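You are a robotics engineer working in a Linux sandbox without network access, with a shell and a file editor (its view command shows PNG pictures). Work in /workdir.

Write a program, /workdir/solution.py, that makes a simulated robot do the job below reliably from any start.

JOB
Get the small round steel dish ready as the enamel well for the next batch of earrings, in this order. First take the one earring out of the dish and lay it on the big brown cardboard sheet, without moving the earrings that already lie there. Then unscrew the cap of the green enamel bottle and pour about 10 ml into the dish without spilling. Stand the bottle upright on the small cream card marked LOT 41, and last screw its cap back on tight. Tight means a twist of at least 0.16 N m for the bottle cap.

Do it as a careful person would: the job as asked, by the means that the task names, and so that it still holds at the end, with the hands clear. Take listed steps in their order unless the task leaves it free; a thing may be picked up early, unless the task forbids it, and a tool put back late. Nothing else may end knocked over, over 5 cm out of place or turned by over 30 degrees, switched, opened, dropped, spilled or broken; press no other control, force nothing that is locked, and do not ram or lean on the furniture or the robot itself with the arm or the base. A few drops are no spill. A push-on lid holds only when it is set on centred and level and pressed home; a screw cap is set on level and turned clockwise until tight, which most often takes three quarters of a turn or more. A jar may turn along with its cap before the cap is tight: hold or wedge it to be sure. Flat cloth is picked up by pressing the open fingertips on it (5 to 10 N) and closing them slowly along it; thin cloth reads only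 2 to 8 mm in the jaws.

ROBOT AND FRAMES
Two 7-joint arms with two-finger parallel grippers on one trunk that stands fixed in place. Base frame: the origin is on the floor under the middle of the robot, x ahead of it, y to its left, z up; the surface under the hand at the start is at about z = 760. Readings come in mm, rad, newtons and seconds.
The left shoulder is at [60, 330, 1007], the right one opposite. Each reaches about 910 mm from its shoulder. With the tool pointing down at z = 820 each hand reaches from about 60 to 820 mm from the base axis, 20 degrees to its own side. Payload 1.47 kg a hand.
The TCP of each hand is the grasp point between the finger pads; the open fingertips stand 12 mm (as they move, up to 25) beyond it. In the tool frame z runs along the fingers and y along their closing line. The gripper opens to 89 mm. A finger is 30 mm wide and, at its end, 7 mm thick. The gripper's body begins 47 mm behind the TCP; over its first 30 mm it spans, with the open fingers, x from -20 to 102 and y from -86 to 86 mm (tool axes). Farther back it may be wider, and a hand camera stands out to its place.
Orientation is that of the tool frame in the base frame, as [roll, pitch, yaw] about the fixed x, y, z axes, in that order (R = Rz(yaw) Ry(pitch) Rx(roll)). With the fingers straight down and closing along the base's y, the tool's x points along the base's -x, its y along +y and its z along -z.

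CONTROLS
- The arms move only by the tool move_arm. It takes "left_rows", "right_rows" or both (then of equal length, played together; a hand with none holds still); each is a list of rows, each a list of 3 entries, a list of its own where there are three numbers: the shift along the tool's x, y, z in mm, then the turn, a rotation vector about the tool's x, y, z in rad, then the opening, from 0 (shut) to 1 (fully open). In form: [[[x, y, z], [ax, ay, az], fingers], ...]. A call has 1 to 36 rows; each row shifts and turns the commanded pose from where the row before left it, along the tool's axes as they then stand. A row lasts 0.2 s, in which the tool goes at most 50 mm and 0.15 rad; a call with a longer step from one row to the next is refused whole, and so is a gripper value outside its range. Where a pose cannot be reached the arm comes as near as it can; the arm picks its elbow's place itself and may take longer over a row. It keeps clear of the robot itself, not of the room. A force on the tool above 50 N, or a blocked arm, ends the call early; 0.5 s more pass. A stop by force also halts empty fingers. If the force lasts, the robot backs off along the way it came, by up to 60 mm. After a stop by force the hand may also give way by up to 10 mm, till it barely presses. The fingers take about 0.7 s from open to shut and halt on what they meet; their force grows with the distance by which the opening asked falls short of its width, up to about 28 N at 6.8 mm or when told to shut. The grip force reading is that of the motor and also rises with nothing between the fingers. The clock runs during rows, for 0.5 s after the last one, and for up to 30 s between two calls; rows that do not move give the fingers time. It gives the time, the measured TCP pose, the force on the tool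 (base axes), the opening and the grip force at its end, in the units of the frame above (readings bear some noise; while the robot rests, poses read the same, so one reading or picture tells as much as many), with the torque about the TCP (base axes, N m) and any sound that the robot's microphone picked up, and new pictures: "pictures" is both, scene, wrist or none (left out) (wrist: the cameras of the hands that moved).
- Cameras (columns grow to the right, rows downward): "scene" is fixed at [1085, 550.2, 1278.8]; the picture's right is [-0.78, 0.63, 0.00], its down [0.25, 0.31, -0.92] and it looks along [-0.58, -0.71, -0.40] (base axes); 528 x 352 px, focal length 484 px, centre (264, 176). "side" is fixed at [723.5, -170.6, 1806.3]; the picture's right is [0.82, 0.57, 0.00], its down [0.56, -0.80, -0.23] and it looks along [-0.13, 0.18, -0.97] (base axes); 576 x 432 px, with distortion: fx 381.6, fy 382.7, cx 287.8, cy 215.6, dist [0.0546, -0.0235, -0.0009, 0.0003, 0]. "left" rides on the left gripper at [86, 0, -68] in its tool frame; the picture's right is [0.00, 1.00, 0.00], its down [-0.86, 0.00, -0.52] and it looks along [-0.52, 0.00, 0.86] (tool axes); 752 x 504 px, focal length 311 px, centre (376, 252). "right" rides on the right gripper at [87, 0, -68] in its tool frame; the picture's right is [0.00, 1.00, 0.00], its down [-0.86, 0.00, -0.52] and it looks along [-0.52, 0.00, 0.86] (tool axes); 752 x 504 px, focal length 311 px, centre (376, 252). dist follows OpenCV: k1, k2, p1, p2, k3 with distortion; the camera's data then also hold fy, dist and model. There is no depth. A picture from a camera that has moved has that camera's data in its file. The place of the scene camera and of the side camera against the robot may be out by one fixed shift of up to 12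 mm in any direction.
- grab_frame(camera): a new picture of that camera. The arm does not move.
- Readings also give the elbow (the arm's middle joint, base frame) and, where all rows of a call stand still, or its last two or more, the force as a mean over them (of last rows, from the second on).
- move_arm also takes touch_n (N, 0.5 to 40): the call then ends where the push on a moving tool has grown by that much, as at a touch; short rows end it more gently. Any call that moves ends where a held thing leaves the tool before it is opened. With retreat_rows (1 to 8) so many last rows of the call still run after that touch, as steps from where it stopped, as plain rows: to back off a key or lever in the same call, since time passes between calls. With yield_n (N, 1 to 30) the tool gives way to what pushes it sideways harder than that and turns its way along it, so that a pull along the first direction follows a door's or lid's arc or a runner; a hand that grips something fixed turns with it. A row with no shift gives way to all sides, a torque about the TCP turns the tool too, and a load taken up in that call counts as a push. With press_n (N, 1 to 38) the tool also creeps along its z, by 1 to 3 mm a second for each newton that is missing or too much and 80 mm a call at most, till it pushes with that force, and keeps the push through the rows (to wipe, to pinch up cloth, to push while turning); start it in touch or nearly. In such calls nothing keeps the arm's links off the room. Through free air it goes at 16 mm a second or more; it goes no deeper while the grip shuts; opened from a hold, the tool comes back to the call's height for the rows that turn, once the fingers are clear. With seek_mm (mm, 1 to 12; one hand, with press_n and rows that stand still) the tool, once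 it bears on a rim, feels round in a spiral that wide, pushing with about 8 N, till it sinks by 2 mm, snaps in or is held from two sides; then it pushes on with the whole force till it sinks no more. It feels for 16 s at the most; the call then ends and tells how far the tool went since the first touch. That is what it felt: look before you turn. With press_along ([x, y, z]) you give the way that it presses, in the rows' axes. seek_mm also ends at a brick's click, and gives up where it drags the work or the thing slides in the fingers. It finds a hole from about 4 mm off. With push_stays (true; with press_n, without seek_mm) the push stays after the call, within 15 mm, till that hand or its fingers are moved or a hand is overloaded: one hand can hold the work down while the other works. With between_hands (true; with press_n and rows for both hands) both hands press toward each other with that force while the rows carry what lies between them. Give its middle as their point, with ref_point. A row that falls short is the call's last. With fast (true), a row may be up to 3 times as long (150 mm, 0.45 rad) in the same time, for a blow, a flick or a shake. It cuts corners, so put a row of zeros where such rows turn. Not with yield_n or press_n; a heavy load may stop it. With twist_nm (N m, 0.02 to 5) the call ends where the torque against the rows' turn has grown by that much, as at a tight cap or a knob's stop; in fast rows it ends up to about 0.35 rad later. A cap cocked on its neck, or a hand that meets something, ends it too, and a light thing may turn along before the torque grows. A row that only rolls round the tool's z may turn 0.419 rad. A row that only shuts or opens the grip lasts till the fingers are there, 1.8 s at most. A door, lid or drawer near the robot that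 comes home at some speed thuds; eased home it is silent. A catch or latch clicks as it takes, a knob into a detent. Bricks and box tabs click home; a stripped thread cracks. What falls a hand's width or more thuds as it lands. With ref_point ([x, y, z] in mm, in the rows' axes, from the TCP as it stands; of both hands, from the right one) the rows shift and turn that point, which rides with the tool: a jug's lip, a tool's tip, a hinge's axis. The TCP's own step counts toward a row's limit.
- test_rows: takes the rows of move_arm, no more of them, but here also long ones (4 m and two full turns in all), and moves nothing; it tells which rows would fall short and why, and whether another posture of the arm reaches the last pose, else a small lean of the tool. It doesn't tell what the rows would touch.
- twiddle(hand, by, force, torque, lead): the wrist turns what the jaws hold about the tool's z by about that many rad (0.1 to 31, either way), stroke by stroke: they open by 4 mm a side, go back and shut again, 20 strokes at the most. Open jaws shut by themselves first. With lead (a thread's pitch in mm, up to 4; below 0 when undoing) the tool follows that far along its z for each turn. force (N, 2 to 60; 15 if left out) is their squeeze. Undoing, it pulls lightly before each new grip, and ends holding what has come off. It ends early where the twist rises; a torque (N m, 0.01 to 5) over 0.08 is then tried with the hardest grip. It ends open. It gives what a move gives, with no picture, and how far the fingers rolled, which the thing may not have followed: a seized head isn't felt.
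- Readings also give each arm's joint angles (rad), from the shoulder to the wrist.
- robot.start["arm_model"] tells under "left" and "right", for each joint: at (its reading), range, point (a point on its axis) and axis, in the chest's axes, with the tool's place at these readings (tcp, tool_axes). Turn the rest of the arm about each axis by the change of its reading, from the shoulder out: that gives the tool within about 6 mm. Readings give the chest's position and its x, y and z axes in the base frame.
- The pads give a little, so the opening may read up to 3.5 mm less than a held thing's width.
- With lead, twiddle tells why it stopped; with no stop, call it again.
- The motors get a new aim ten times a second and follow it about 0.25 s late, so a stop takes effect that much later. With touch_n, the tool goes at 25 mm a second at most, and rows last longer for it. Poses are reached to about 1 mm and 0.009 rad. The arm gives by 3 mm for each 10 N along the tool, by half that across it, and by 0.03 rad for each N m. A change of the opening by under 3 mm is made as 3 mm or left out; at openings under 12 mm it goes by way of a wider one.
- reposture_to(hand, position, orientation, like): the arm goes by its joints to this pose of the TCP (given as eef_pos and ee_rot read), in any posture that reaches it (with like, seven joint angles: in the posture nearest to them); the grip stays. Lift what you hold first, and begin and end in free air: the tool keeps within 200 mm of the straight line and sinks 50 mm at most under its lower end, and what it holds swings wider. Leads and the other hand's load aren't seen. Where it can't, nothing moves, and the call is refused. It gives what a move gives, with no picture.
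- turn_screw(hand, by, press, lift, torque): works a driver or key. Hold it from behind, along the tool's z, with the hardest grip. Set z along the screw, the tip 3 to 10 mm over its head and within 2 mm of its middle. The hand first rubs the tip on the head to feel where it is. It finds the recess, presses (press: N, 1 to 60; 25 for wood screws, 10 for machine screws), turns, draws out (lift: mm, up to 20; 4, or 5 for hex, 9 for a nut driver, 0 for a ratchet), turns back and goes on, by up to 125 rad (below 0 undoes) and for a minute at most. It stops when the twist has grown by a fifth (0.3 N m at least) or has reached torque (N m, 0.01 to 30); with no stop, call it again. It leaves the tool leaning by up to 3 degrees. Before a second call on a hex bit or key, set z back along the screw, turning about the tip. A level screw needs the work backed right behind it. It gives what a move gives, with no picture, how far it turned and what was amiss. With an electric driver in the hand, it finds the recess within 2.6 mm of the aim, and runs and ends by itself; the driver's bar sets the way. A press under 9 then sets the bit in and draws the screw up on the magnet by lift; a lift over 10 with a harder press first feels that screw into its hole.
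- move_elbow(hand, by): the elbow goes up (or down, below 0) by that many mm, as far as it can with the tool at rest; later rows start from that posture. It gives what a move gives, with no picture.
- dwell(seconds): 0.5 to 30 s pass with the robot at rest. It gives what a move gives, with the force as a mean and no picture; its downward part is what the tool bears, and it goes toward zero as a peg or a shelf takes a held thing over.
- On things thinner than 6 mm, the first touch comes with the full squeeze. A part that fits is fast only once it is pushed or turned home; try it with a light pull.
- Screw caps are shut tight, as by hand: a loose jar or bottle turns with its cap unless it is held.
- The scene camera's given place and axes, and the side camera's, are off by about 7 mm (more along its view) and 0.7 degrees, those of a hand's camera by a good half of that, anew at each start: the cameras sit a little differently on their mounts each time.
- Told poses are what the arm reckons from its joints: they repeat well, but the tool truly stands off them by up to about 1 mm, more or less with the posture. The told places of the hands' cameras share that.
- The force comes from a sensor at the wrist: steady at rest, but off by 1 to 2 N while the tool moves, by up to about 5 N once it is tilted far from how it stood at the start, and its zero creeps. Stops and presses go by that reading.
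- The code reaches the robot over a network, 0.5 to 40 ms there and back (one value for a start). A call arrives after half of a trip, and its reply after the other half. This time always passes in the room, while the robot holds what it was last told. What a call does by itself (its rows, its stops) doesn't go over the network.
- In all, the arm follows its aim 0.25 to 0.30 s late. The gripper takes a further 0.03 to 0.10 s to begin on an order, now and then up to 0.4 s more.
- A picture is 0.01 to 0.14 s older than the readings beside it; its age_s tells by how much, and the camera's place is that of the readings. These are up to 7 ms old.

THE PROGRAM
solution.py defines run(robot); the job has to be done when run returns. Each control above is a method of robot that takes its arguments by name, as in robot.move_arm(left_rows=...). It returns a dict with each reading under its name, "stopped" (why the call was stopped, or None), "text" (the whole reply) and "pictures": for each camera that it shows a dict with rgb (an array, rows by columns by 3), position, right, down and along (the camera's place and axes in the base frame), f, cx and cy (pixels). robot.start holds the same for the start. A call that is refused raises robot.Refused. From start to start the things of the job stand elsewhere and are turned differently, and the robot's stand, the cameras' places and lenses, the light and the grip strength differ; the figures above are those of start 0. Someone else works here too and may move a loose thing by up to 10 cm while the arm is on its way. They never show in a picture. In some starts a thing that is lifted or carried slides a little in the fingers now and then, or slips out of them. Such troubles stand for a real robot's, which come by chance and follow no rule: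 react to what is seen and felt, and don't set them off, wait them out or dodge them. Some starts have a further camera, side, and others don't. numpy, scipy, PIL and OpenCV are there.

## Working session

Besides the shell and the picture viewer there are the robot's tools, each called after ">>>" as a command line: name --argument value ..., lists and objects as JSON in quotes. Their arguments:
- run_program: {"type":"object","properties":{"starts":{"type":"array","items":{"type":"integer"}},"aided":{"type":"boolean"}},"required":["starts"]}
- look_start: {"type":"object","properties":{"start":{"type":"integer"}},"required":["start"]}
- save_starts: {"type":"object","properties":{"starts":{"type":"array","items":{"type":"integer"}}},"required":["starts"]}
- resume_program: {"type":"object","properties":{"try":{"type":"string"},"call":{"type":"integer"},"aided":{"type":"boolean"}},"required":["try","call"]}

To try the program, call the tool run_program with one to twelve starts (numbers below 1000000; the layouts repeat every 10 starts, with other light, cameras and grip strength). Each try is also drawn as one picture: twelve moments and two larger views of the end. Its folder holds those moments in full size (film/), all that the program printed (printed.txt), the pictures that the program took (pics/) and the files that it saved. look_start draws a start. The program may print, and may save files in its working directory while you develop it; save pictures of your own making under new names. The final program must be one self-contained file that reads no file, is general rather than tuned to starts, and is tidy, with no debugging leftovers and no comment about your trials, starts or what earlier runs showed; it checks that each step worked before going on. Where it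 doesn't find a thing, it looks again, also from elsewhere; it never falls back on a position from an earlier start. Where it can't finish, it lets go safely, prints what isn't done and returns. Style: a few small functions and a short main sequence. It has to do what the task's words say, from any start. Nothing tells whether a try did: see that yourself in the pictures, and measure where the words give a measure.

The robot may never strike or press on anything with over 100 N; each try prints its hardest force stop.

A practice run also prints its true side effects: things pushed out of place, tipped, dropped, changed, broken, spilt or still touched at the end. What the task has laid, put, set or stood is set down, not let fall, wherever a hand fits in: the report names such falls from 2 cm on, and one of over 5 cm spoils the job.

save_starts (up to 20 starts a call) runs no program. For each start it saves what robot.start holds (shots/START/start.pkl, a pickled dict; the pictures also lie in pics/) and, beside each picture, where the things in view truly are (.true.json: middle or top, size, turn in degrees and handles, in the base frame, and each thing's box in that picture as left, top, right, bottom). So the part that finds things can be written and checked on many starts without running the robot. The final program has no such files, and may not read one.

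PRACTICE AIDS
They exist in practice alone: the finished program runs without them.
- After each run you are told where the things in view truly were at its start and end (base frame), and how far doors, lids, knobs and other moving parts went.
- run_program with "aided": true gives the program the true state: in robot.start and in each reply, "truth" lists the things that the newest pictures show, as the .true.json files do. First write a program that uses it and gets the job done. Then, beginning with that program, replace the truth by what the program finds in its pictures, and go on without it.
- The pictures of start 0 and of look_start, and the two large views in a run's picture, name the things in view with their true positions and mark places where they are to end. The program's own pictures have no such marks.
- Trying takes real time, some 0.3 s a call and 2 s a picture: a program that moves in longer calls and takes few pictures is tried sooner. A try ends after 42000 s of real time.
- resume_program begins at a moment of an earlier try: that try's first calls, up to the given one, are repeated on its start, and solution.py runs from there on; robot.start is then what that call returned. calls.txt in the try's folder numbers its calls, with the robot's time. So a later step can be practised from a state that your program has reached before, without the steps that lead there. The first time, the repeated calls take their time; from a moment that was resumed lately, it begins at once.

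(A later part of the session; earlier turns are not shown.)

```bash
cd /workdir; for s in 59 28 29 32; do echo == $s; grep -n -E "TROUBLE|=====|POURED|STOP|SHORT|turned|seated" runs/028_start$s/log.txt | cut -c1-230 | grep -v "touch_down" | head -70; done
```

```text
== 59
1:===== look_around
29:===== move_earring
52:  44.1 r pinch_earring/rise go [591.0, -11.0, 826.0, -4.0, 0.0] SHORT err [-2.4, 1.5, -5.5] 0.5 gap 0>5.6 F [-0.1, -0.1, 0.0] Mz -0.01  
53:  45.9 r carry_earring/lay_earring go [702.0, -58.0, 800.0, 23.0, 14.0] err [0.3, -1.1, 0.0] 0.3 gap 0>0.0 F [0.0, -0.1, -0.2] Mz 0.01  STOP  the held thing left the tool; the commanded pose is now the measured 
54:!! TROUBLE carry_earring stopped in row 5 (right hand): the held thing left the tool; the commanded pose is now the measured one
69:===== open_bottle
124:===== pour
173:!! TROUBLE pour_portion the dish has moved
222:!! TROUBLE pour_portion the dish has moved
443:POURED 10.215186197863567
445:===== stand_on_card
473:===== close_bottle
479:  229.0 l close_bottle/seat_cap at [508.1, 105.9, 870.0] [473.0, -0.0] gap 0>26.4 F [1.3, -0.6, 0.6] Mz 0.0 {'press_n': 4, 'seek_mm': 5} STOP  it sank and bears again, or is held from two sides; the commanded pos the left tool
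480:   seated 110.817912649194
482:   turned 76.03383372638655 twist -0.02
487:   turned 152.1825327501188 twist -0.03
492:   turned 228.15973491055576 twist 0.01
496:  247.1 l tighten/roll at [508.7, 105.8, 863.8] [437.0, -0.0] gap 0>26.4 F [0.0, -0.1, 0.4] Mz -0.27 {'press_n': 3, 'twist_nm': 0.25} STOP  the torque grew by the amount asked; the commanded pose is now the me
497:   turned 264.0276483586397 twist 0.28
== 28
1:===== look_around
29:===== move_earring
52:  42.5 r pinch_earring/rise go [592.0, -58.0, 826.0, -8.0, 0.0] SHORT err [-2.5, -1.6, -4.5] 0.3 gap 0>0.0 F [-0.4, -0.2, 0.3] Mz -0.01  
53:!! TROUBLE carry_earring the fingers missed the earring
74:  56.3 r pinch_earring/grip at [591.4, -67.8, 797.4] [-16.0, 1.0] gap 0>0.0 F [0.2, 0.0, 1.1] Mz 0.01 {'press_n': 4} STOP  the held thing left the tool; the commanded pose is now the measured 
76:!! TROUBLE carry_earring the fingers missed the earring
99:  75.0 r carry_earring/lay_earring go [703.0, -103.0, 800.0, 19.0, 8.0] err [-65.8, 21.0, 0.3] 47.8 gap 0>0.0 F [-0.4, 0.0, 0.5] Mz 0.0  STOP  the held thing left the tool; the commanded pose is now the measured 
100:!! TROUBLE carry_earring stopped in row 5 (right hand): the held thing left the tool; the commanded pose is now the measured one
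123:  90.2 r pinch_earring/rise go [595.0, -55.0, 826.0, -4.0, 0.0] SHORT err [-1.7, 1.5, -4.0] 0.6 gap 0>5.9 F [0.4, 0.1, 0.2] Mz 0.0  
143:===== open_bottle
198:===== pour
387:POURED 9.257822440269033
389:===== stand_on_card
419:===== close_bottle
426:   seated 109.182594559206
428:   turned 75.91793707441337 twist -0.05
433:   turned 151.8366975257253 twist -0.03
438:   turned 228.04357516195836 twist -0.03
442:  280.4 l tighten/roll at [481.1, 18.8, 865.8] [435.0, -0.0] gap 0>26.5 F [-0.4, 0.5, -0.2] Mz -0.24 {'press_n': 3, 'twist_nm': 0.25} STOP  the torque grew by the amount asked; the commanded pose is now the me
443:   turned 265.0003821674758 twist 0.24
== 29
1:===== look_around
29:===== move_earring
72:===== open_bottle
127:===== pour
315:POURED 8.831054457255117
317:===== stand_on_card
340:!! TROUBLE hold_bottle the bottle has moved
349:!! TROUBLE hold_bottle the bottle has moved
358:!! TROUBLE hold_bottle the bottle has moved
359:!! TROUBLE set_on_card the bottle has moved
368:!! TROUBLE hold_bottle the bottle has moved
405:!! TROUBLE hold_bottle the bottle has moved
414:!! TROUBLE hold_bottle the bottle has moved
423:!! TROUBLE hold_bottle the bottle has moved
424:!! TROUBLE set_on_card the bottle has moved
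433:!! TROUBLE hold_bottle the bottle has moved
442:!! TROUBLE hold_bottle the bottle has moved
451:!! TROUBLE hold_bottle the bottle has moved
452:!! TROUBLE set_on_card the bottle has moved
461:!! TROUBLE hold_bottle the bottle has moved
470:!! TROUBLE hold_bottle the bottle has moved
479:!! TROUBLE hold_bottle the bottle has moved
480:!! TROUBLE set_on_card the bottle has moved
== 32
1:===== look_around
29:===== move_earring
52:  43.3 r pinch_earring/rise go [591.0, -61.0, 826.0, -8.0, 1.0] SHORT err [-1.8, -0.5, -5.0] 0.4 gap 0>4.5 F [0.4, 0.0, -0.1] Mz 0.0  
57:  45.7 r carry_earring/lay_earring go [703.0, -107.0, 782.0, 19.0, 8.0] err [0.1, -0.0, 12.6] 0.6 gap 0>0.0 F [0.0, 0.6, -0.1] Mz -0.01 {'touch_n': 2.5} STOP  the held thing left the tool; the commanded pose is now the measured
72:===== open_bottle
127:===== pour
194:!! TROUBLE pour_portion the dish has moved
266:!! TROUBLE pour_portion the dish has moved
329:!! TROUBLE pour_portion the dish has moved
368:!! TROUBLE pour_portion the dish has moved
```

```bash
cd /workdir; sed -n 40,68p runs/028_start59/log.txt | cut -c1-250; echo; sed -n 124,240p runs/028_start59/log.txt | cut -c1-200
```

```text
    pic 10 carry_earring-look_at_earring 
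      dish [588. -10. 787.] 0.67
      stone [589.5  -4.5 770. ] 0.31
      earring 356 1 17.1
  34.9 r pinch_earring/rise go [539.0, -35.0, 835.0, 31.0, 15.0] err [-0.5, 0.3, -0.7] 0.1 gap 24>24.1 F [-0.1, 0.1, 0.0] Mz 0.01  
  36.7 r carry_earring/pinch_earring go [588.0, -10.0, 832.0, -4.0, 0.0] err [-0.3, 0.2, 0.4] 0.3 gap 24>24.1 F [-0.1, 0.1, -0.1] Mz 0.01  
    pic 11 carry_earring-pinch_earring 
      stone [589.  -4. 770.] 0.24
  38.7 r carry_earring/pinch_earring go [588.0, -10.0, 799.0, -4.0, -0.0] err [0.5, 0.0, -0.2] 0.3 gap 24>24.1 F [0.1, 0.1, 0.0] Mz 0.0 {'touch_n': 2.5} 
  40.8 r pinch_earring/touch_down go [588.0, -10.0, 785.0, -4.0, 0.0] err [0.4, 0.7, 6.8] 0.3 gap 24>24.1 F [-0.5, -0.3, 1.4] Mz 0.01 {'touch_n': 1.5} STOP  the force on the tool changed by as much as was asked; the commanded 
  41.9 r carry_earring/pinch_earring at [589.2, -9.1, 791.3] [-4.0, 0.0] gap 24>24.1 F [-0.9, 0.3, 4.5] Mz 0.03 {'press_n': 4} 
  43.1 r pinch_earring/grip at [591.2, -10.8, 795.0] [-4.0, 0.0] gap 0>5.6 F [0.0, -1.7, 8.3] Mz 0.0 {'press_n': 4} 
  44.1 r pinch_earring/rise go [591.0, -11.0, 826.0, -4.0, 0.0] SHORT err [-2.4, 1.5, -5.5] 0.5 gap 0>5.6 F [-0.1, -0.1, 0.0] Mz -0.01  
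  45.9 r carry_earring/lay_earring go [702.0, -58.0, 800.0, 23.0, 14.0] err [0.3, -1.1, 0.0] 0.3 gap 0>0.0 F [0.0, -0.1, -0.2] Mz 0.01  STOP  the held thing left the tool; the commanded pose is now the measured 
!! TROUBLE carry_earring stopped in row 5 (right hand): the held thing left the tool; the commanded pose is now the measured one
  46.6 r carry_earring/rise go [697.0, -62.0, 835.0, 23.0, 14.0] err [-0.2, -0.3, -0.5] 0.2 gap 0>0.0 F [-0.4, 0.2, -0.4] Mz 0.0  
  48.0 r carry_earring/locate go [693.0, -62.0, 993.0, 23.0, 20.0] err [-0.4, -0.5, -0.2] 0.1 gap 24>24.1 F [-0.3, 0.2, -0.1] Mz -0.01  
     TRUE green earring (665.0, -25.0, 765.0, -106.0, 166)
    pic 12 carry_earring-locate 
      spot [702.  -63.  763.5] 72.0
  49.3 r look_at_earring/locate go [708.0, -57.0, 905.0, 23.0, 15.0] err [0.8, 0.3, 0.3] 0.2 gap 24>24.1 F [-0.1, -0.1, 0.2] Mz 0.01  
    pic 13 look_at_earring-locate 
      stone [661.85979616 -29.7540873  760.        ] 0.39
  50.5 r carry_earring/look_at_earring go [668.0, -27.0, 905.0, 23.0, 15.0] err [-0.4, 0.5, 0.1] 0.2 gap 24>24.1 F [-0.1, 0.3, 0.0] Mz -0.01  
    pic 14 carry_earring-look_at_earring 
      dish [596.85979616 -25.7540873  787.        ] 0.3
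      stone [663.35979616 -31.2540873  762.5       ] 0.35
  52.5 r park/rise go [606.0, -53.0, 950.0, 23.0, 15.0] err [0.4, 0.3, 0.3] 0.0 gap 24>24.1 F [0.0, 0.2, -0.1] Mz 0.0  
  55.1 r move_earring/park go [380.0, -290.0, 1000.0, 80.0, 0.0] err [-0.5, 0.5, 1.4] 0.2 gap 24>24.1 F [-0.3, 0.3, 0.0] Mz 0.0  

===== pour
  133.5 r pour_portion/rise go [385.0, -160.0, 865.0, 75.0, 84.0] err [-0.5, -0.1, -0.2] 0.2 gap 0>31.6 F [-0.4, -0.3, -0.9] Mz -0.01  
  136.0 r pour_portion/locate go [588.0, -112.0, 982.0, 90.0, 45.0] err [0.6, 0.5, 1.0] 0.2 gap 0>31.6 F [0.0, 0.0, -0.8] Mz 0.0  
     TRUE green enamel bottle (590.0, -122.0, 864.0, 170.0, 39)
    pic 21 pour_portion-locate 
      dish [590. -10. 787.] 0.76
  137.8 r pour_portion/tip go [590.0, -5.0, 849.0, 90.0, 39.0] err [0.0, -0.5, -0.9] 0.2 gap 0>31.6 F [-0.1, -0.1, -0.4] Mz 0.01  
  139.2 r pour_portion/tip go [590.0, -5.0, 824.0, 90.0, 20.0] err [-0.2, 0.1, 0.7] 0.3 gap 0>31.6 F [-0.1, -0.1, -0.2] Mz 0.0  
     TRUE green enamel bottle (591.0, -52.0, 814.0, 174.0, 64)
    pic 22 pour_portion-gauge 
      dish [590. -10. 787.] 0.48
      puddle r 0.0 ml 0.0
  140.0 r pour_portion/tip go [590.0, -5.0, 822.0, 90.0, 18.0] err [-0.4, -0.1, -0.4] 0.1 gap 0>31.6 F [0.0, 0.0, -0.3] Mz 0.0  
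    pic 23 pour_portion-gauge 
      dish [589. -12. 787.] 0.51
      puddle r 0.0 ml 0.0
   ANGLE 66 ml 0.0
  140.8 r pour_portion/tip go [590.0, -5.0, 820.0, 90.0, 16.0] err [0.6, 0.0, -0.1] 0.4 gap 0>31.6 F [-0.1, -0.3, -0.4] Mz 0.0  
     TRUE green enamel bottle (592.0, -52.0, 812.0, 175.0, 68)
    pic 24 pour_portion-gauge 
      dish [589. -12. 787.] 0.5
      puddle r 0.0 ml 0.0
   ANGLE 68 ml 0.0
  141.6 r pour_portion/tip go [590.0, -5.0, 818.0, 90.0, 14.0] err [0.1, -0.2, 1.0] 0.2 gap 0>31.6 F [0.0, -0.2, -0.2] Mz 0.0  
    pic 25 pour_portion-gauge 
      dish [589. -10. 787.] 0.5
      puddle r 0.0 ml 0.0
   ANGLE 70 ml 0.0
  142.5 r pour_portion/tip go [590.0, -5.0, 816.0, 90.0, 12.0] err [-0.1, 0.4, -1.2] 0.3 gap 0>31.6 F [-0.1, 0.0, -0.3] Mz 0.01  
     TRUE green enamel bottle (591.0, -52.0, 811.0, 176.0, 72)
    pic 26 pour_portion-gauge 
      dish [589.  -9. 787.] 0.47
      puddle r 0.0 ml 0.0
   ANGLE 72 ml 0.0
  143.3 r pour_portion/tip go [590.0, -5.0, 814.0, 90.0, 10.0] err [-0.3, -0.5, 0.2] 0.2 gap 0>31.6 F [0.0, -0.3, -0.4] Mz 0.0  
    pic 27 pour_portion-gauge 
      dish [589. -11. 787.] 0.46
      puddle r 0.0 ml 0.0
   ANGLE 74 ml 0.0
  144.1 r pour_portion/tip go [590.0, -5.0, 813.0, 90.0, 8.0] err [0.6, 0.1, 0.7] 0.2 gap 0>31.6 F [-0.1, 0.0, -0.6] Mz -0.01  
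     TRUE green enamel bottle (591.0, -53.0, 812.0, 177.0, 76)
    pic 28 pour_portion-gauge 
      dish [589. -12. 787.] 0.47
      puddle r 0.0 ml 0.0
   ANGLE 76 ml 0.0
  145.0 r pour_portion/tip go [590.0, -5.0, 811.0, 90.0, 6.0] err [-0.3, -0.0, -0.4] 0.2 gap 0>31.6 F [0.0, -0.2, -0.4] Mz -0.01  
    pic 29 pour_portion-gauge 
      dish [590. -13. 787.] 0.44
  146.7 r pour_portion/tip go [590.0, -5.0, 849.0, 90.0, 39.0] err [-0.8, 0.5, -0.7] 0.5 gap 0>31.6 F [0.0, -0.2, -0.6] Mz 0.01  
!! TROUBLE pour_portion the dish has moved
  147.7 r pour_portion/rise go [589.0, -47.0, 865.0, 91.0, 39.0] err [0.8, -0.7, 0.6] 0.1 gap 0>31.6 F [-0.3, -0.2, -0.4] Mz -0.02  
  149.0 r pour_portion/locate go [590.0, -112.0, 982.0, 90.0, 45.0] err [-0.7, 1.0, -0.2] 0.4 gap 0>31.6 F [-0.1, -0.4, -0.3] Mz 0.0  
     TRUE green enamel bottle (590.0, -121.0, 863.0, 170.0, 39)
    pic 30 pour_portion-locate 
      dish [589. -10. 787.] 0.75
  150.8 r pour_portion/tip go [589.0, -5.0, 849.0, 90.0, 39.0] err [0.4, -0.4, -0.5] 0.2 gap 0>31.6 F [0.1, -0.1, -0.4] Mz 0.01  
  152.2 r pour_portion/tip go [589.0, -5.0, 824.0, 90.0, 20.0] err [-0.3, 0.1, 1.3] 0.3 gap 0>31.6 F [-0.1, -0.1, -0.3] Mz 0.0  
     TRUE green enamel bottle (590.0, -52.0, 814.0, 174.0, 64)
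    pic 31 pour_portion-gauge 
      dish [589. -11. 787.] 0.49
      puddle r 0.0 ml 0.0
  153.0 r pour_portion/tip go [589.0, -5.0, 822.0, 90.0, 18.0] err [0.4, -0.6, -0.6] 0.4 gap 0>31.6 F [0.1, -0.4, -0.3] Mz 0.0  
    pic 32 pour_portion-gauge 
      dish [589. -12. 787.] 0.48
      puddle r 0.0 ml 0.0
   ANGLE 66 ml 0.0
  153.8 r pour_portion/tip go [589.0, -5.0, 820.0, 90.0, 16.0] err [-0.4, 0.5, -0.7] 0.4 gap 0>31.6 F [-0.1, -0.1, -0.6] Mz 0.01  
     TRUE green enamel bottle (590.0, -52.0, 812.0, 175.0, 68)
    pic 33 pour_portion-gauge 
      dish [589. -11. 787.] 0.5
      puddle r 0.0 ml 0.0
   ANGLE 68 ml 0.0
  154.7 r pour_portion/tip go [589.0, -5.0, 818.0, 90.0, 14.0] err [-0.7, -0.5, 0.7] 0.4 gap 0>31.6 F [0.2, -0.4, -0.5] Mz 0.0  
    pic 34 pour_portion-gauge 
      dish [589. -11. 787.] 0.5
      puddle r 0.0 ml 0.0
   ANGLE 70 ml 0.0
  155.5 r pour_portion/tip go [589.0, -5.0, 816.0, 90.0, 12.0] err [0.8, 0.3, 0.2] 0.3 gap 0>31.6 F [0.0, -0.3, -0.4] Mz 0.01  
     TRUE green enamel bottle (591.0, -52.0, 812.0, 176.0, 72)
    pic 35 pour_portion-gauge 
      dish [590. -10. 787.] 0.49
      puddle r 0.0 ml 0.0
   ANGLE 72 ml 0.0
  156.3 r pour_portion/tip go [589.0, -5.0, 814.0, 90.0, 10.0] err [-0.3, -1.0, -1.1] 0.2 gap 0>31.6 F [0.4, -0.2, -0.5] Mz 0.0  
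    pic 36 pour_portion-gauge 
      dish [589. -11. 787.] 0.49
      puddle r 0.0 ml 0.0
   ANGLE 74 ml 0.0
  157.2 r pour_portion/tip go [589.0, -5.0, 813.0, 90.0, 8.0] err [0.4, 0.8, 0.9] 0.1 gap 0>31.6 F [0.3, -0.3, -0.5] Mz 0.0  
     TRUE green enamel bottle (590.0, -52.0, 813.0, 177.0, 76)
    pic 37 pour_portion-gauge 
      dish [589. -12. 787.] 0.48
      puddle r 0.0 ml 0.0
   ANGLE 76 ml 0.0
  158.0 r pour_portion/tip go [589.0, -5.0, 811.0, 90.0, 6.0] err [0.0, -0.4, -0.3] 0.2 gap 0>31.6 F [0.0, -0.3, -0.8] Mz 0.0  
    pic 38 pour_portion-gauge 
      dish [590. -13. 787.] 0.44
  159.6 r pour_portion/tip go [589.0, -5.0, 849.0, 90.0, 39.0] err [-0.3, 1.0, 0.2] 0.2 gap 0>31.6 F [0.1, -0.1, -0.3] Mz 0.01  
!! TROUBLE pour_portion the dish has moved
  160.6 r pour_portion/rise go [589.0, -46.0, 865.0, 90.0, 39.0] err [-0.3, -0.4, -0.1] 0.3 gap 0>31.6 F [-0.2, -0.2, -0.5] Mz -0.01  
  162.0 r pour_portion/locate go [589.0, -112.0, 982.0, 90.0, 45.0] err [0.2, 0.9, 0.3] 0.3 gap 0>31.6 F [-0.2, -0.1, -0.5] Mz 0.0  
     TRUE green enamel bottle (590.0, -121.0, 863.0, 170.0, 39)
    pic 39 pour_portion-locate 
      dish [589.  -9. 787.] 0.73
  163.7 r pour_portion/tip go [589.0, -4.0, 849.0, 90.0, 39.0] err [1.0, -1.3, -1.2] 0.4 gap 0>31.6 F [0.3, -0.2, -0.6] Mz 0.03  
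  165.0 r pour_portion/tip go [589.0, -4.0, 824.0, 90.0, 20.0] err [-0.5, 0.5, 0.9] 0.5 gap 0>31.6 F [-0.1, -0.1, -0.2] Mz 0.0  
     TRUE green enamel bottle (589.0, -50.0, 814.0, 175.0, 64)
    pic 40 pour_portion-gauge 
      dish [589. -11. 787.] 0.53
      puddle r 0.0 ml 0.0
  165.8 r pour_portion/tip go [589.0, -4.0, 822.0, 90.0, 18.0] err [-0.2, -0.2, -0.4] 0.4 gap 0>31.6 F [0.1, -0.3, -0.3] Mz 0.0  
    pic 41 pour_portion-gauge 
      dish [589. -11. 787.] 0.51
      puddle r 0.0 ml 0.0
   ANGLE 66 ml 0.0
  166.7 r pour_portion/tip go [589.0, -4.0, 820.0, 90.0, 16.0] err [0.1, -0.5, -0.3] 0.1 gap 0>31.6 F [0.2, -0.2, -0.3] Mz 0.01  
     TRUE green enamel bottle (590.0, -51.0, 812.0, 175.0, 68)
```

```bash
cd /workdir; sed -n 44,71p runs/028_start32/log.txt | cut -c1-250; echo; sed -n 170,200p runs/028_start32/log.txt | cut -c1-200; echo; sed -n 300,345p runs/028_start29/log.txt | cut -c1-200
```

```text
  34.0 r pinch_earring/rise go [537.0, -82.0, 835.0, 27.0, 15.0] err [-0.1, 0.3, 0.4] 0.5 gap 24>24.0 F [0.4, 0.3, -0.7] Mz -0.02  
  35.9 r carry_earring/pinch_earring go [589.0, -61.0, 832.0, -8.0, 0.0] err [-0.1, -0.3, -0.1] 0.4 gap 24>24.0 F [0.2, 0.0, -0.2] Mz 0.0  
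    pic 11 carry_earring-pinch_earring 
      stone [590.5 -55.5 770. ] 0.23
  37.9 r carry_earring/pinch_earring go [589.0, -61.0, 799.0, -8.0, 0.0] err [0.6, -0.7, 0.6] 0.0 gap 24>24.0 F [0.4, 0.2, -0.1] Mz -0.01 {'touch_n': 2.5} 
  40.0 r pinch_earring/touch_down go [590.0, -61.0, 785.0, -8.0, 0.0] err [-0.5, 0.8, 5.6] 0.0 gap 24>24.0 F [0.3, 0.1, 0.3] Mz 0.01 {'touch_n': 1.5} STOP  the force on the tool changed by as much as was asked; the commanded 
  41.2 r carry_earring/pinch_earring at [589.9, -60.4, 790.7] [-8.0, 1.0] gap 24>23.7 F [0.8, 0.8, 4.5] Mz -0.01 {'press_n': 4} 
  42.4 r pinch_earring/grip at [591.1, -60.7, 794.0] [-8.0, 1.0] gap 0>4.5 F [2.2, 0.8, 4.8] Mz 0.01 {'press_n': 4} 
  43.3 r pinch_earring/rise go [591.0, -61.0, 826.0, -8.0, 1.0] SHORT err [-1.8, -0.5, -5.0] 0.4 gap 0>4.5 F [0.4, 0.0, -0.1] Mz 0.0  
  44.9 r carry_earring/lay_earring go [703.0, -107.0, 800.0, 19.0, 8.0] err [-0.4, 1.6, 0.9] 0.3 gap 0>3.5 F [-0.1, 0.6, -0.1] Mz -0.02  
     TRUE green earring (703.0, -110.0, 789.0, 105.0, 18)
     TRUE steel dish (592.0, -56.0, 774.0, 90.0, 0)
    pic 12 carry_earring-lay_earring 
  45.7 r carry_earring/lay_earring go [703.0, -107.0, 782.0, 19.0, 8.0] err [0.1, -0.0, 12.6] 0.6 gap 0>0.0 F [0.0, 0.6, -0.1] Mz -0.01 {'touch_n': 2.5} STOP  the held thing left the tool; the commanded pose is now the measured 
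  48.6 r lay_earring/touch_down go [700.0, -108.0, 793.0, 19.0, 8.0] err [-0.4, 0.6, 11.0] 0.2 gap 0>0.0 F [0.3, 0.2, -0.2] Mz -0.01 {'touch_n': 1} STOP  the force on the tool changed by as much as was asked; the commanded 
  49.4 r carry_earring/lay_earring go [700.0, -108.0, 806.0, 19.0, 8.0] err [0.1, 0.0, 0.3] 0.1 gap 0>0.0 F [0.3, 0.2, 0.0] Mz 0.0  
  50.6 r lay_earring/grip at [700.5, -108.0, 806.4] [19.0, 8.0] gap 24>24.0 F [0.5, 0.5, -0.1] Mz -0.01  
  51.5 r look_at_earring/rise go [700.0, -108.0, 835.0, 19.0, 8.0] err [-0.7, -0.5, 0.4] 0.1 gap 24>24.0 F [0.5, 0.3, -0.4] Mz -0.02  
  52.7 r look_at_earring/locate go [709.0, -105.0, 905.0, 19.0, 15.0] err [-0.4, 0.4, 0.5] 0.4 gap 24>24.0 F [0.0, 0.5, -0.1] Mz -0.03  
     TRUE green earring (704.0, -113.0, 765.0, 106.0, 15)
    pic 13 look_at_earring-locate 
      stone [ 703.62712083 -108.29909294  760.        ] 0.33
  53.6 r carry_earring/look_at_earring go [709.0, -106.0, 905.0, 19.0, 15.0] err [0.6, -0.3, -0.5] 0.5 gap 24>24.0 F [0.7, -0.5, 0.1] Mz 0.02  
    pic 14 carry_earring-look_at_earring 
      dish [ 706.62712083 -108.29909294  787.        ] 0.18
      stone [ 703.62712083 -108.29909294  762.5       ] 0.36
  55.6 r park/rise go [647.0, -128.0, 950.0, 19.0, 15.0] err [-0.4, -0.3, 0.5] 0.3 gap 24>24.0 F [0.6, 0.3, -0.1] Mz -0.01  
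  58.2 r move_earring/park go [380.0, -290.0, 1000.0, 80.0, 0.0] err [-0.6, 0.6, -0.1] 0.3 gap 24>24.0 F [0.0, 0.3, -0.1] Mz -0.01  

      puddle r 0.0 ml 0.0
   ANGLE 76 ml 0.0
  149.3 r pour_portion/tip go [591.0, -52.0, 811.0, 90.0, 6.0] err [0.0, -0.1, 0.1] 0.2 gap 0>32.0 F [0.4, 0.2, -0.6] Mz 0.01  
     TRUE green enamel bottle (592.0, -97.0, 814.0, -11.0, 77)
    pic 29 pour_portion-gauge 
      dish [591. -60. 787.] 0.46
      puddle r 0.0 ml 0.0
   ANGLE 78 ml 0.0
  150.1 r pour_portion/tip go [591.0, -52.0, 809.0, 90.0, 4.0] err [0.5, -0.1, 0.2] 0.5 gap 0>32.0 F [0.4, 0.4, -0.3] Mz 0.01  
     TRUE green enamel bottle (592.0, -96.0, 814.0, -8.0, 80)
    pic 30 pour_portion-gauge 
      dish [592. -60. 787.] 0.46
      puddle r 0.0 ml 0.0
   ANGLE 80 ml 0.0
  151.1 r pour_portion/tip go [591.0, -52.0, 808.0, 90.0, 2.0] err [-0.1, 0.4, -0.9] 0.4 gap 0>32.0 F [0.3, 0.2, -0.4] Mz 0.0  
    pic 31 pour_portion-gauge 
      dish [591. -60. 787.] 0.46
      puddle r 2.2 ml 0.0
   ANGLE 82 ml 0.0
  151.9 r pour_portion/tip go [591.0, -52.0, 806.0, 90.0, 0.0] err [-0.3, -1.1, -0.1] 0.2 gap 0>32.0 F [0.4, 0.3, -0.3] Mz 0.0  
     TRUE green enamel bottle (591.0, -97.0, 814.0, -6.0, 83)
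    pic 32 pour_portion-gauge 
      dish [588. -60. 787.] 0.44
  153.9 r pour_portion/tip go [591.0, -52.0, 849.0, 90.0, 39.0] err [0.2, 0.9, 0.7] 0.4 gap 0>32.0 F [0.3, 0.2, -0.5] Mz 0.05  
!! TROUBLE pour_portion the dish has moved
  154.9 r pour_portion/rise go [591.0, -94.0, 865.0, 90.0, 39.0] err [-0.4, -0.1, -0.4] 0.1 gap 0>32.0 F [0.5, 0.1, -0.5] Mz 0.07  
  156.4 r pour_portion/locate go [591.0, -159.0, 982.0, 90.0, 45.0] err [0.4, 0.5, -0.1] 0.3 gap 0>32.0 F [0.6, 0.2, -0.5] Mz 0.1  
     TRUE green enamel bottle (592.0, -167.0, 865.0, -34.0, 39)
    pic 33 pour_portion-locate 
      dish [591. -57. 787.] 0.78
  158.1 r pour_portion/tip go [591.0, -52.0, 849.0, 90.0, 39.0] err [0.1, -0.7, -0.1] 0.3 gap 0>32.0 F [0.4, -0.1, -0.6] Mz 0.06  

    pic 56 pour_portion-gauge 
      dish [593.  -4. 787.] 0.53
      puddle r 23.0 ml 7.7
   ANGLE 96 ml 7.7
  170.9 r pour_portion/tip go [592.0, -1.0, 803.0, 90.0, -13.0] err [0.0, -0.0, -0.9] 0.4 gap 0>31.5 F [-0.5, -0.5, -0.1] Mz 0.02  
    pic 57 pour_portion-gauge 
      dish [593.  -4. 787.] 0.52
      puddle r 23.8 ml 8.4
   ANGLE 97 ml 8.4
  173.0 r pour_portion/tip go [592.0, -1.0, 816.0, 90.0, 12.0] err [-0.5, 0.9, 0.2] 0.3 gap 0>31.5 F [-0.4, 0.4, -0.1] Mz -0.01  
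  175.4 r pour/pour_portion at [592.0, -45.9, 821.8] [90.0, 12.0] gap 0>31.5 F [-0.5, 0.1, -0.1] Mz -0.01  
     TRUE green enamel bottle (591.0, -48.0, 811.0, 176.0, 72)
    pic 58 pour_portion-gauge 
      dish [591. -10. 787.] 0.49
      puddle r 24.2 ml 8.8
POURED 8.831054457255117
  177.0 r pour_portion/tip go [592.0, -1.0, 849.0, 90.0, 39.0] err [0.3, 0.3, 0.2] 0.2 gap 0>31.5 F [-1.1, 1.4, 0.4] Mz -0.09  
===== stand_on_card
  178.2 r set_on_card/rise go [592.0, -43.0, 880.0, 90.0, 39.0] err [-0.1, -0.7, -0.5] 0.2 gap 0>31.5 F [-1.0, 1.2, -0.1] Mz -0.06  
  179.8 r set_on_card/locate go [490.0, -30.0, 971.0, 80.0, 50.0] err [-0.7, 0.6, -0.7] 0.3 gap 0>31.5 F [-1.3, 1.6, 0.6] Mz -0.15  
     TRUE green enamel bottle (489.0, -28.0, 850.0, 158.0, 30)
    pic 59 set_on_card-locate 
      card [511.8 101.1 760. ] [ 89. 128.] 210
  182.1 r stand_on_card/set_on_card go [512.0, 101.0, 810.0, 75.0, 84.0] err [1.7, -0.4, 0.5] 0.2 gap 0>31.5 F [-3.0, 1.7, 1.3] Mz -0.46  
  183.1 r stand_on_card/set_on_card go [512.0, 101.0, 788.0, 75.0, 84.0] err [-1.0, 0.3, 0.7] 0.1 gap 0>31.5 F [-2.8, 2.0, 1.4] Mz -0.45  
  187.8 r set_on_card/touch_down go [508.0, 93.0, 802.0, 75.0, 84.0] err [0.4, -0.9, 10.7] 0.1 gap 0>31.5 F [-2.5, 2.3, 2.1] Mz -0.42 {'touch_n': 2} STOP  the force on the tool changed by as much as w
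  189.0 r step_back/grip at [508.8, 91.7, 812.4] [75.0, 84.0] gap 70>69.5 F [-2.7, 2.0, 1.6] Mz -0.42  
  190.2 r set_on_card/step_back go [493.0, 34.0, 833.0, 75.0, 84.0] err [-0.9, -0.4, 0.5] 0.1 gap 70>69.5 F [-2.6, 2.0, 1.7] Mz -0.42  
  191.8 r set_on_card/locate go [472.0, -46.0, 958.0, 75.0, 55.0] err [-0.3, -0.5, -0.4] 0.4 gap 70>69.9 F [-1.6, 1.5, 0.7] Mz -0.21  
     TRUE green enamel bottle (512.0, 105.0, 807.0, 151.0, 0)
    pic 60 set_on_card-locate 
      card [511.1 101.3 760. ] [ 88. 128.] 210
  192.6 r step_back/grip at [473.8, -40.5, 847.6] [75.0, 55.0] gap 70>69.5 F [-1.5, 1.7, 0.5] Mz -0.2  
  193.6 r hold_bottle/step_back go [461.0, -88.0, 897.0, 75.0, 55.0] err [-1.0, 0.1, -1.2] 0.3 gap 70>69.5 F [-1.6, 1.7, 0.8] Mz -0.21  
  194.8 r hold_bottle/locate go [471.0, -48.0, 970.0, 75.0, 65.0] err [0.5, 0.5, 0.0] 0.4 gap 70>69.5 F [-2.2, 1.4, 1.2] Mz -0.3  
    pic 61 hold_bottle-locate 
      green [512.1 103.1 760. ] [0. 0. 1.] 0.95 0.0
  196.4 r set_on_card/hold_bottle go [493.0, 31.0, 760.0, 75.0, 84.0] err [0.5, -1.0, 0.5] 0.3 gap 70>69.5 F [-3.0, 1.8, 1.9] Mz -0.47  
    pic 62 set_on_card-hold_bottle 
      green [561.1 -47.4 760. ] [0. 0. 1.] 0.73 0.08
!! TROUBLE hold_bottle the bottle has moved
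  197.3 r step_back/grip at [490.7, 20.8, 811.3] [75.0, 84.0] gap 70>69.5 F [-2.8, 1.8, 1.7] Mz -0.44  
  198.3 r hold_bottle/step_back go [475.0, -37.0, 833.0, 75.0, 84.0] err [-0.2, 0.5, 0.6] 0.2 gap 70>69.5 F [-3.1, 2.0, 1.6] Mz -0.48  
  199.5 r hold_bottle/locate go [468.0, -61.0, 970.0, 75.0, 65.0] err [0.0, -0.1, -0.3] 0.4 gap 70>69.5 F [-2.4, 1.8, 1.2] Mz -0.33  
    pic 63 hold_bottle-locate 
      green [511.9 103.3 760. ] [0. 0. 1.] 0.95 0.0
```

```bash
cd /workdir; cat pm.py; python pm.py v/a.png 2 1.0 0,0,752,504 runs/028_start29/k062* runs/028_start29/k058* runs/028_start59/k029* runs/028_start32/k032*; grep -h "dish \[" runs/0{19,22,28}*/log.txt | awk '{print $NF}' | sort -n | uniq -c | tr '\n' ';'; grep -n "stand_on_card/set_on_card" runs/028_start{59,28}/log.txt | cut -c1-220; sed -n '/def lay_earring/,/^def earring_is/p;/def pinch_earring/,/^def lay/p' old/src_ctx4/4_job.py
```

```text
import sys,cv2,numpy as np,pickle,os
# pm.py out cols scale x0,y0,x1,y1 pkls...
out,cols,sc=sys.argv[1],int(sys.argv[2]),float(sys.argv[3]);box=list(map(int,sys.argv[4].split(',')))
ims=[]
for f in sys.argv[5:]:
    im=pickle.load(open(f,'rb'))['pic']['rgb'][box[1]:box[3],box[0]:box[2],::-1]
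    im=cv2.resize(im,None,fx=sc,fy=sc,interpolation=cv2.INTER_CUBIC if sc>1 else cv2.INTER_AREA)
    p=f.split('/');cv2.putText(im,p[-2].split('start')[-1]+' '+p[-1][1:-4],(3,12),0,.4,(0,255,255),1);ims.append(im)
while len(ims)%cols: ims.append(np.zeros_like(ims[0]))
cv2.imwrite(out,np.vstack([np.hstack(ims[i:i+cols]) for i in range(0,len(ims),cols)]))
      1 0.15;      3 0.16;      2 0.17;      4 0.18;      6 0.19;      1 0.2;      1 0.22;      1 0.3;      1 0.42;      1 0.43;      4 0.44;      1 0.45;     12 0.46;     21 0.47;     15 0.48;     18 0.49;     33 0.5;     13 0.51;     15 0.52;     14 0.53;     13 0.54;     10 0.55;     11 0.56;     10 0.57;     19 0.58;     18 0.59;     11 0.6;      7 0.61;      4 0.62;      7 0.63;     11 0.64;      6 0.65;      7 0.66;      3 0.67;      4 0.68;      4 0.69;      3 0.7;      4 0.71;      7 0.72;      9 0.73;      4 0.74;      7 0.75;      8 0.76;      6 0.77;      9 0.78;      8 0.79;     11 0.8;      5 0.81;      1 0.82;      1 0.83;runs/028_start59/log.txt:451:  199.8 r stand_on_card/set_on_card go [509.0, 104.0, 810.0, 75.0, 84.0] err [0.6, -0.1, 0.7] 0.4 gap 0>31.6 F [-0.2, -0.4, -0.6] Mz 0.01  
runs/028_start59/log.txt:452:  200.8 r stand_on_card/set_on_card go [509.0, 104.0, 788.0, 75.0, 84.0] err [-0.5, 0.3, 0.3] 0.4 gap 0>31.6 F [-0.4, 0.0, -0.4] Mz -0.02  
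runs/028_start28/log.txt:395:  217.5 r stand_on_card/set_on_card go [480.0, 22.0, 810.0, 75.0, 84.0] err [1.4, -0.1, 1.2] 0.4 gap 0>32.0 F [-0.6, 0.5, 1.4] Mz -0.11  
runs/028_start28/log.txt:396:  218.4 r stand_on_card/set_on_card go [480.0, 22.0, 788.0, 75.0, 84.0] err [-0.1, -0.4, -0.2] 0.1 gap 0>32.0 F [-0.2, 0.4, 1.8] Mz -0.04  
def pinch_earring(hand, stone, floor, view):
    """Closes the fingertips across the earring's loop while they press on what it lies on."""
    middle, az = earring_pose(view, stone)
    hand.rise(835)
    hand.reach(at(middle, 832), (az + 80) % 180 - 80, 0)
    again = find_stone(hand.look(), stone, 25, 0.02)
    if again is None or apart(again, stone) > 5:
        raise Trouble("the earring has moved")
    met = hand.go(at(middle, floor + TIP + 6), step=5, touch_n=2.5)
    if met or not hand.touch_down(14, 1.5) or hand.pos[2] > floor + TIP + 5:
        raise Trouble("the fingers did not come down beside the earring")
    hand.play([STILL] * 3, press_n=4)
    hand.grip(0, press_n=4)
    hand.rise(826)
    if not hand.holds:
        raise Trouble("the fingers missed the earring")


def lay_earring(hand, where):
def lay_earring(hand, where):
    spot = where["spot"]
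    try:
        hand.reach(at(spot, SHEET_TOP + 36), *hand.lean_toward(spot), TIP * UP, step=30)
        if is_cardboard(hand.look().sample(grid(spot + 18 * heading(hand.angles[0]), 10, 1.0))).mean() < 0.8:
            raise Trouble("the cardboard sheet has moved")
        hand.go(at(spot, SHEET_TOP + 18), point=TIP * UP, step=5, touch_n=2.5)
        if not hand.touch_down(26, 1):
            raise Trouble("the earring did not reach the sheet")
    finally:
        where["earring"] = at(hand.pos + TIP * hand.axes[:, 2], SHEET_TOP)
    hand.go(hand.pos + 2 * UP)
    hand.grip(24)


def earring_is_laid(stone, floor, view):
```

View /workdir/v/a.png

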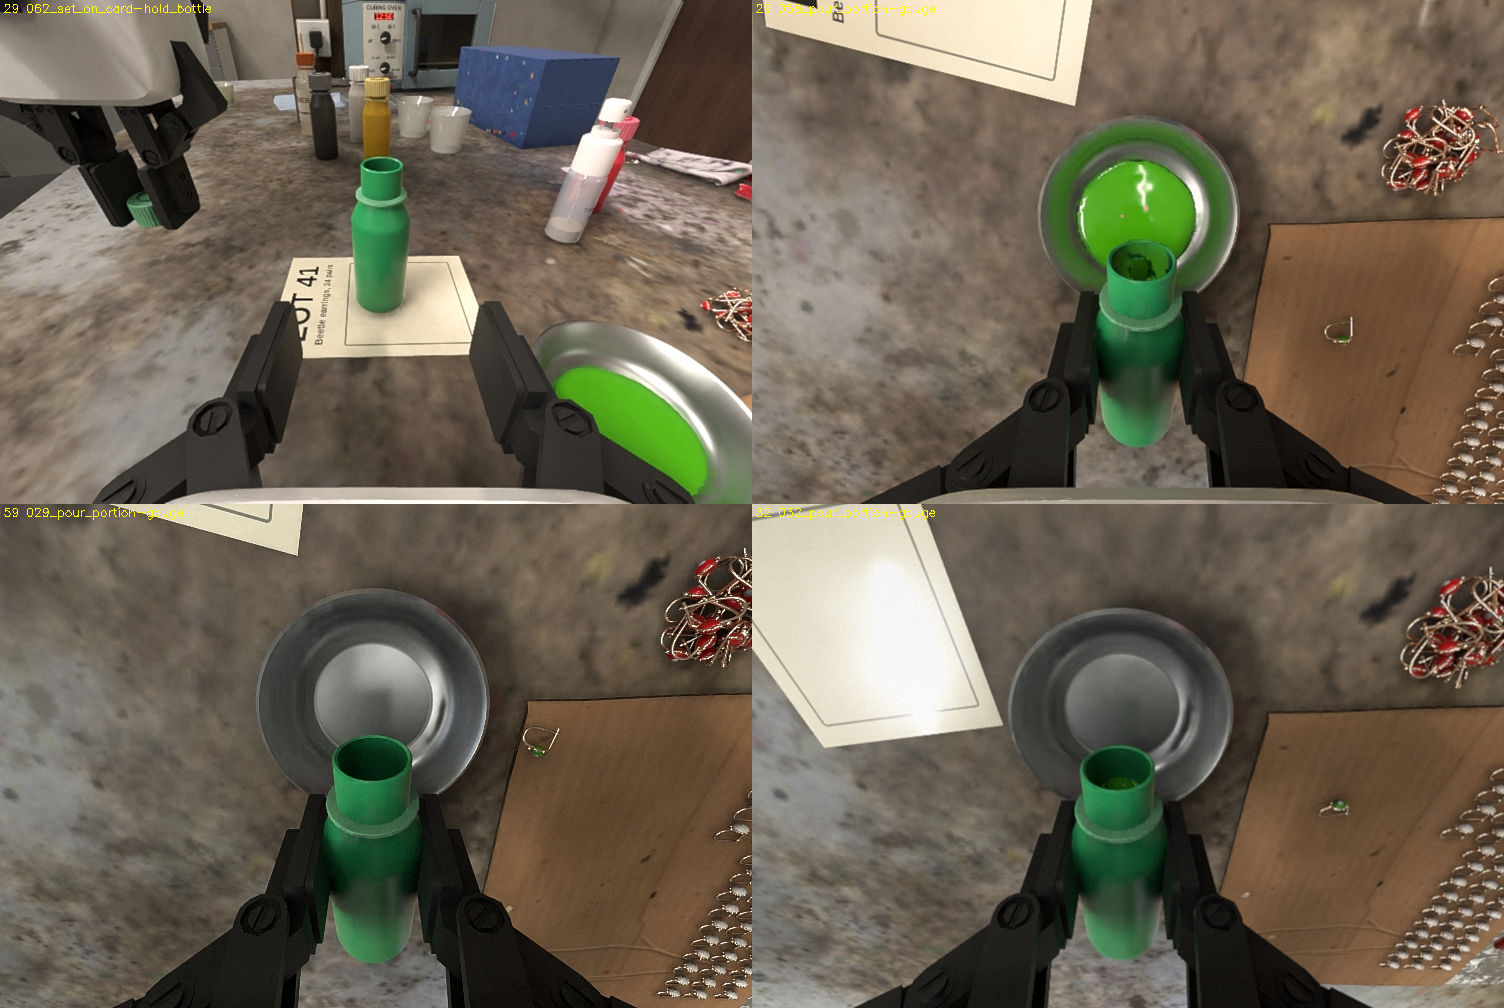

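```bash
cd /workdir; for s in 59 28 29; do echo == $s; grep -E "ANGLE|POURED" runs/028_start$s/log.txt | awk '{printf "%s:%s ", $2,$4} END {print ""}'; done; for s in 21 26 34; do echo == $s; grep -E "ANGLE|POURED" runs/019_start$s/log.txt | awk '{printf "%s:%s ", $2,$4} END {print ""}'; done; grep -h "      green" runs/028*/log.txt | awk '{print $(NF-1), $NF}' | sort | uniq -c | tr '\n' ';'; cat e15.py; cat off.py
```

```text
== 59
66:0.0 68:0.0 70:0.0 72:0.0 74:0.0 76:0.0 66:0.0 68:0.0 70:0.0 72:0.0 74:0.0 76:0.0 66:0.0 68:0.0 70:0.0 72:0.0 74:0.0 76:0.0 78:0.0 80:0.0 82:0.0 84:0.0 86:0.0 88:0.0 90:0.5 90:0.6 91:1.0 91:0.8 92:0.4 94:1.2 94:1.6 94:2.1 94:2.5 94:2.8 94:3.2 94:3.6 94:3.8 94:4.2 94:4.5 94:4.7 95:5.3 95:5.4 96:5.9 96:6.2 96:6.5 96:6.5 97:7.3 97:7.6 97:7.8 98:8.3 98:8.3 99:8.7 99:8.8 100:9.4 10.215186197863567: 
== 28
66:0.0 68:0.0 70:0.0 72:0.0 74:0.0 76:0.0 78:0.1 80:0.1 82:0.1 84:0.3 86:0.9 86:1.0 87:1.0 88:0.6 89:1.7 89:2.1 89:2.4 89:2.9 89:3.3 89:3.7 89:3.9 89:4.2 89:4.6 89:4.8 89:5.2 89:5.5 89:5.6 90:6.0 90:6.0 91:6.6 91:6.9 91:7.0 92:7.6 92:8.2 92:8.1 93:8.8 9.257822440269033: 
== 29
66:0.0 68:0.0 70:0.0 72:0.0 74:0.0 76:0.0 78:0.0 80:0.0 82:0.0 84:0.0 86:0.0 88:0.4 88:0.7 88:0.7 89:0.6 90:0.6 91:0.6 92:0.5 93:0.5 94:0.7 95:2.2 95:2.9 95:3.7 95:4.2 95:4.7 95:5.2 95:5.5 95:5.9 95:6.2 95:6.6 95:6.7 96:7.3 96:7.6 96:7.7 97:8.4 8.831054457255117: 
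== 21
66:0.0 68:0.0 70:0.0 72:0.0 74:0.0 76:0.0 78:0.0 80:0.1 82:0.1 84:0.6 84:0.6 85:0.9 85:1.0 86:1.0 87:0.9 88:0.9 89:0.9 90:1.1 90:1.3 91:2.6 91:3.2 91:3.8 91:4.1 91:4.4 91:4.8 91:5.0 91:5.3 91:5.4 92:6.1 92:6.5 92:6.9 92:7.1 92:7.2 93:7.9 93:8.1 94:8.6 94:8.7 95:9.5 10.440417832996: 
== 26
66:0.0 68:0.0 70:0.0 72:0.0 74:0.0 76:0.0 78:0.0 80:0.1 82:0.6 82:0.7 83:0.8 84:0.8 85:0.8 86:0.8 87:0.7 88:1.2 88:1.2 89:1.6 89:1.9 89:2.2 89:2.6 89:2.8 89:3.1 89:3.3 89:3.6 89:3.7 90:4.3 90:4.5 91:5.0 91:5.1 92:6.0 92:6.7 92:7.0 92:7.4 92:7.6 93:8.0 93:8.1 94:9.0 10.056330615858304: 
== 34
66:0.0 68:0.0 70:0.0 72:0.0 74:0.0 76:0.0 78:0.0 80:0.0 82:0.0 84:0.0 86:0.2 86:0.3 88:0.3 90:0.2 92:0.7 92:0.6 93:1.5 93:2.0 93:2.3 93:2.6 93:3.0 93:3.3 93:3.5 94:4.3 94:4.5 94:4.8 94:4.8 95:5.4 95:5.6 96:6.2 96:6.7 96:6.8 97:7.5 97:7.7 98:8.4 98:8.7 98:8.6 99:9.3 11.081441755838329: 
      1 0.0 0.0;      1 0.12 0.02;      1 0.19 0.02;      1 0.52 0.06;      1 0.57 0.07;      1 0.59 0.05;      1 0.6 0.06;      1 0.62 0.07;      1 0.66 0.06;      2 0.66 0.07;      1 0.67 0.05;      1 0.67 0.06;      1 0.67 0.07;      1 0.68 0.05;      1 0.69 0.05;      1 0.73 0.08;      1 0.93 0.0;     16 0.95 0.0;      6 0.96 0.0;      3 0.97 0.0;      6 0.98 0.0;      8 0.99 0.0;     12 1.0 0.0;def resume(robot,src,i):
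    readings=dict(robot.start);left,right=Hand(robot,"left",readings),Hand(robot,"right",readings)
    where,left.mount,left.tint,right.mount,right.tint,left.gap,right.gap=pickle.load(open(f'/workdir/runs/{src}/state{i}.pkl','rb'))
    return left,right,where
PROF={'019_start21':"140.0:39 141.4:20 142.2:18 143.1:16 144.1:14 144.9:12 145.7:10 146.5:8 147.3:6 148.2:4 149.0:2 149.8:0 150.9:-1 152.0:-2 152.8:-3 153.7:-4 154.5:-5 155.3:-6 156.4:-7 159.6:-8 161.5:-9 162.6:-10 163.8:-11 165.1:14 168.2:39",
'019_start34':"138.8:39 140.1:20 141.0:18 142.0:16 142.7:14 143.5:12 144.3:10 145.1:8 145.9:6 146.7:4 147.6:2 148.5:0 149.4:-2 150.5:-4 151.4:-6 152.2:-8 153.3:-9 155.9:-10 157.5:-11 158.6:-12 160.0:-13 161.1:-14 162.4:-15 163.8:10 166.9:39"}
def run(robot):
    src='019_start21' if abs(robot.start['clock']-134.6)<0.3 else '019_start34'
    left,h,where=resume(robot,src,2)
    prof=[tuple(map(float,s.split(':'))) for s in PROF[src].split()]
    spot=np.array([430.,-170,DISH_RIM])
    h.rise(865);tip(h,spot,45)
    t0=h.readings['clock']-prof[0][0];last=39
    for t,tilt in prof[1:]:
        dur=0.7 if abs(tilt-last)<3 else 1.1
        wait=t+t0-dur-h.readings['clock']
        if wait>0.03 and tilt!=39: time.sleep(wait)
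        if tilt==39:
            h.play([STILL]*5);h.look()
        tip(h,spot,84-tilt,turn=8.4 if tilt>last else 7);last=tilt
        note('T',round(h.readings['clock']-t0,1),t,tilt)
    h.look_at(at(spot,760),90,45,220)
import glob,pickle
for f in sorted(glob.glob('src/[1-8]*.py')): exec(open(f).read())
note=print
np.set_printoptions(precision=2,suppress=True,linewidth=200)
def K(run,tag): return [pickle.load(open(f,'rb')) for f in sorted(glob.glob(f'runs/{run}/k*_{tag}.pkl'))]
def T(k,name):
    c=[x for x in k['truth'] or [] if x['name']==name];return c[0] if c else None
```

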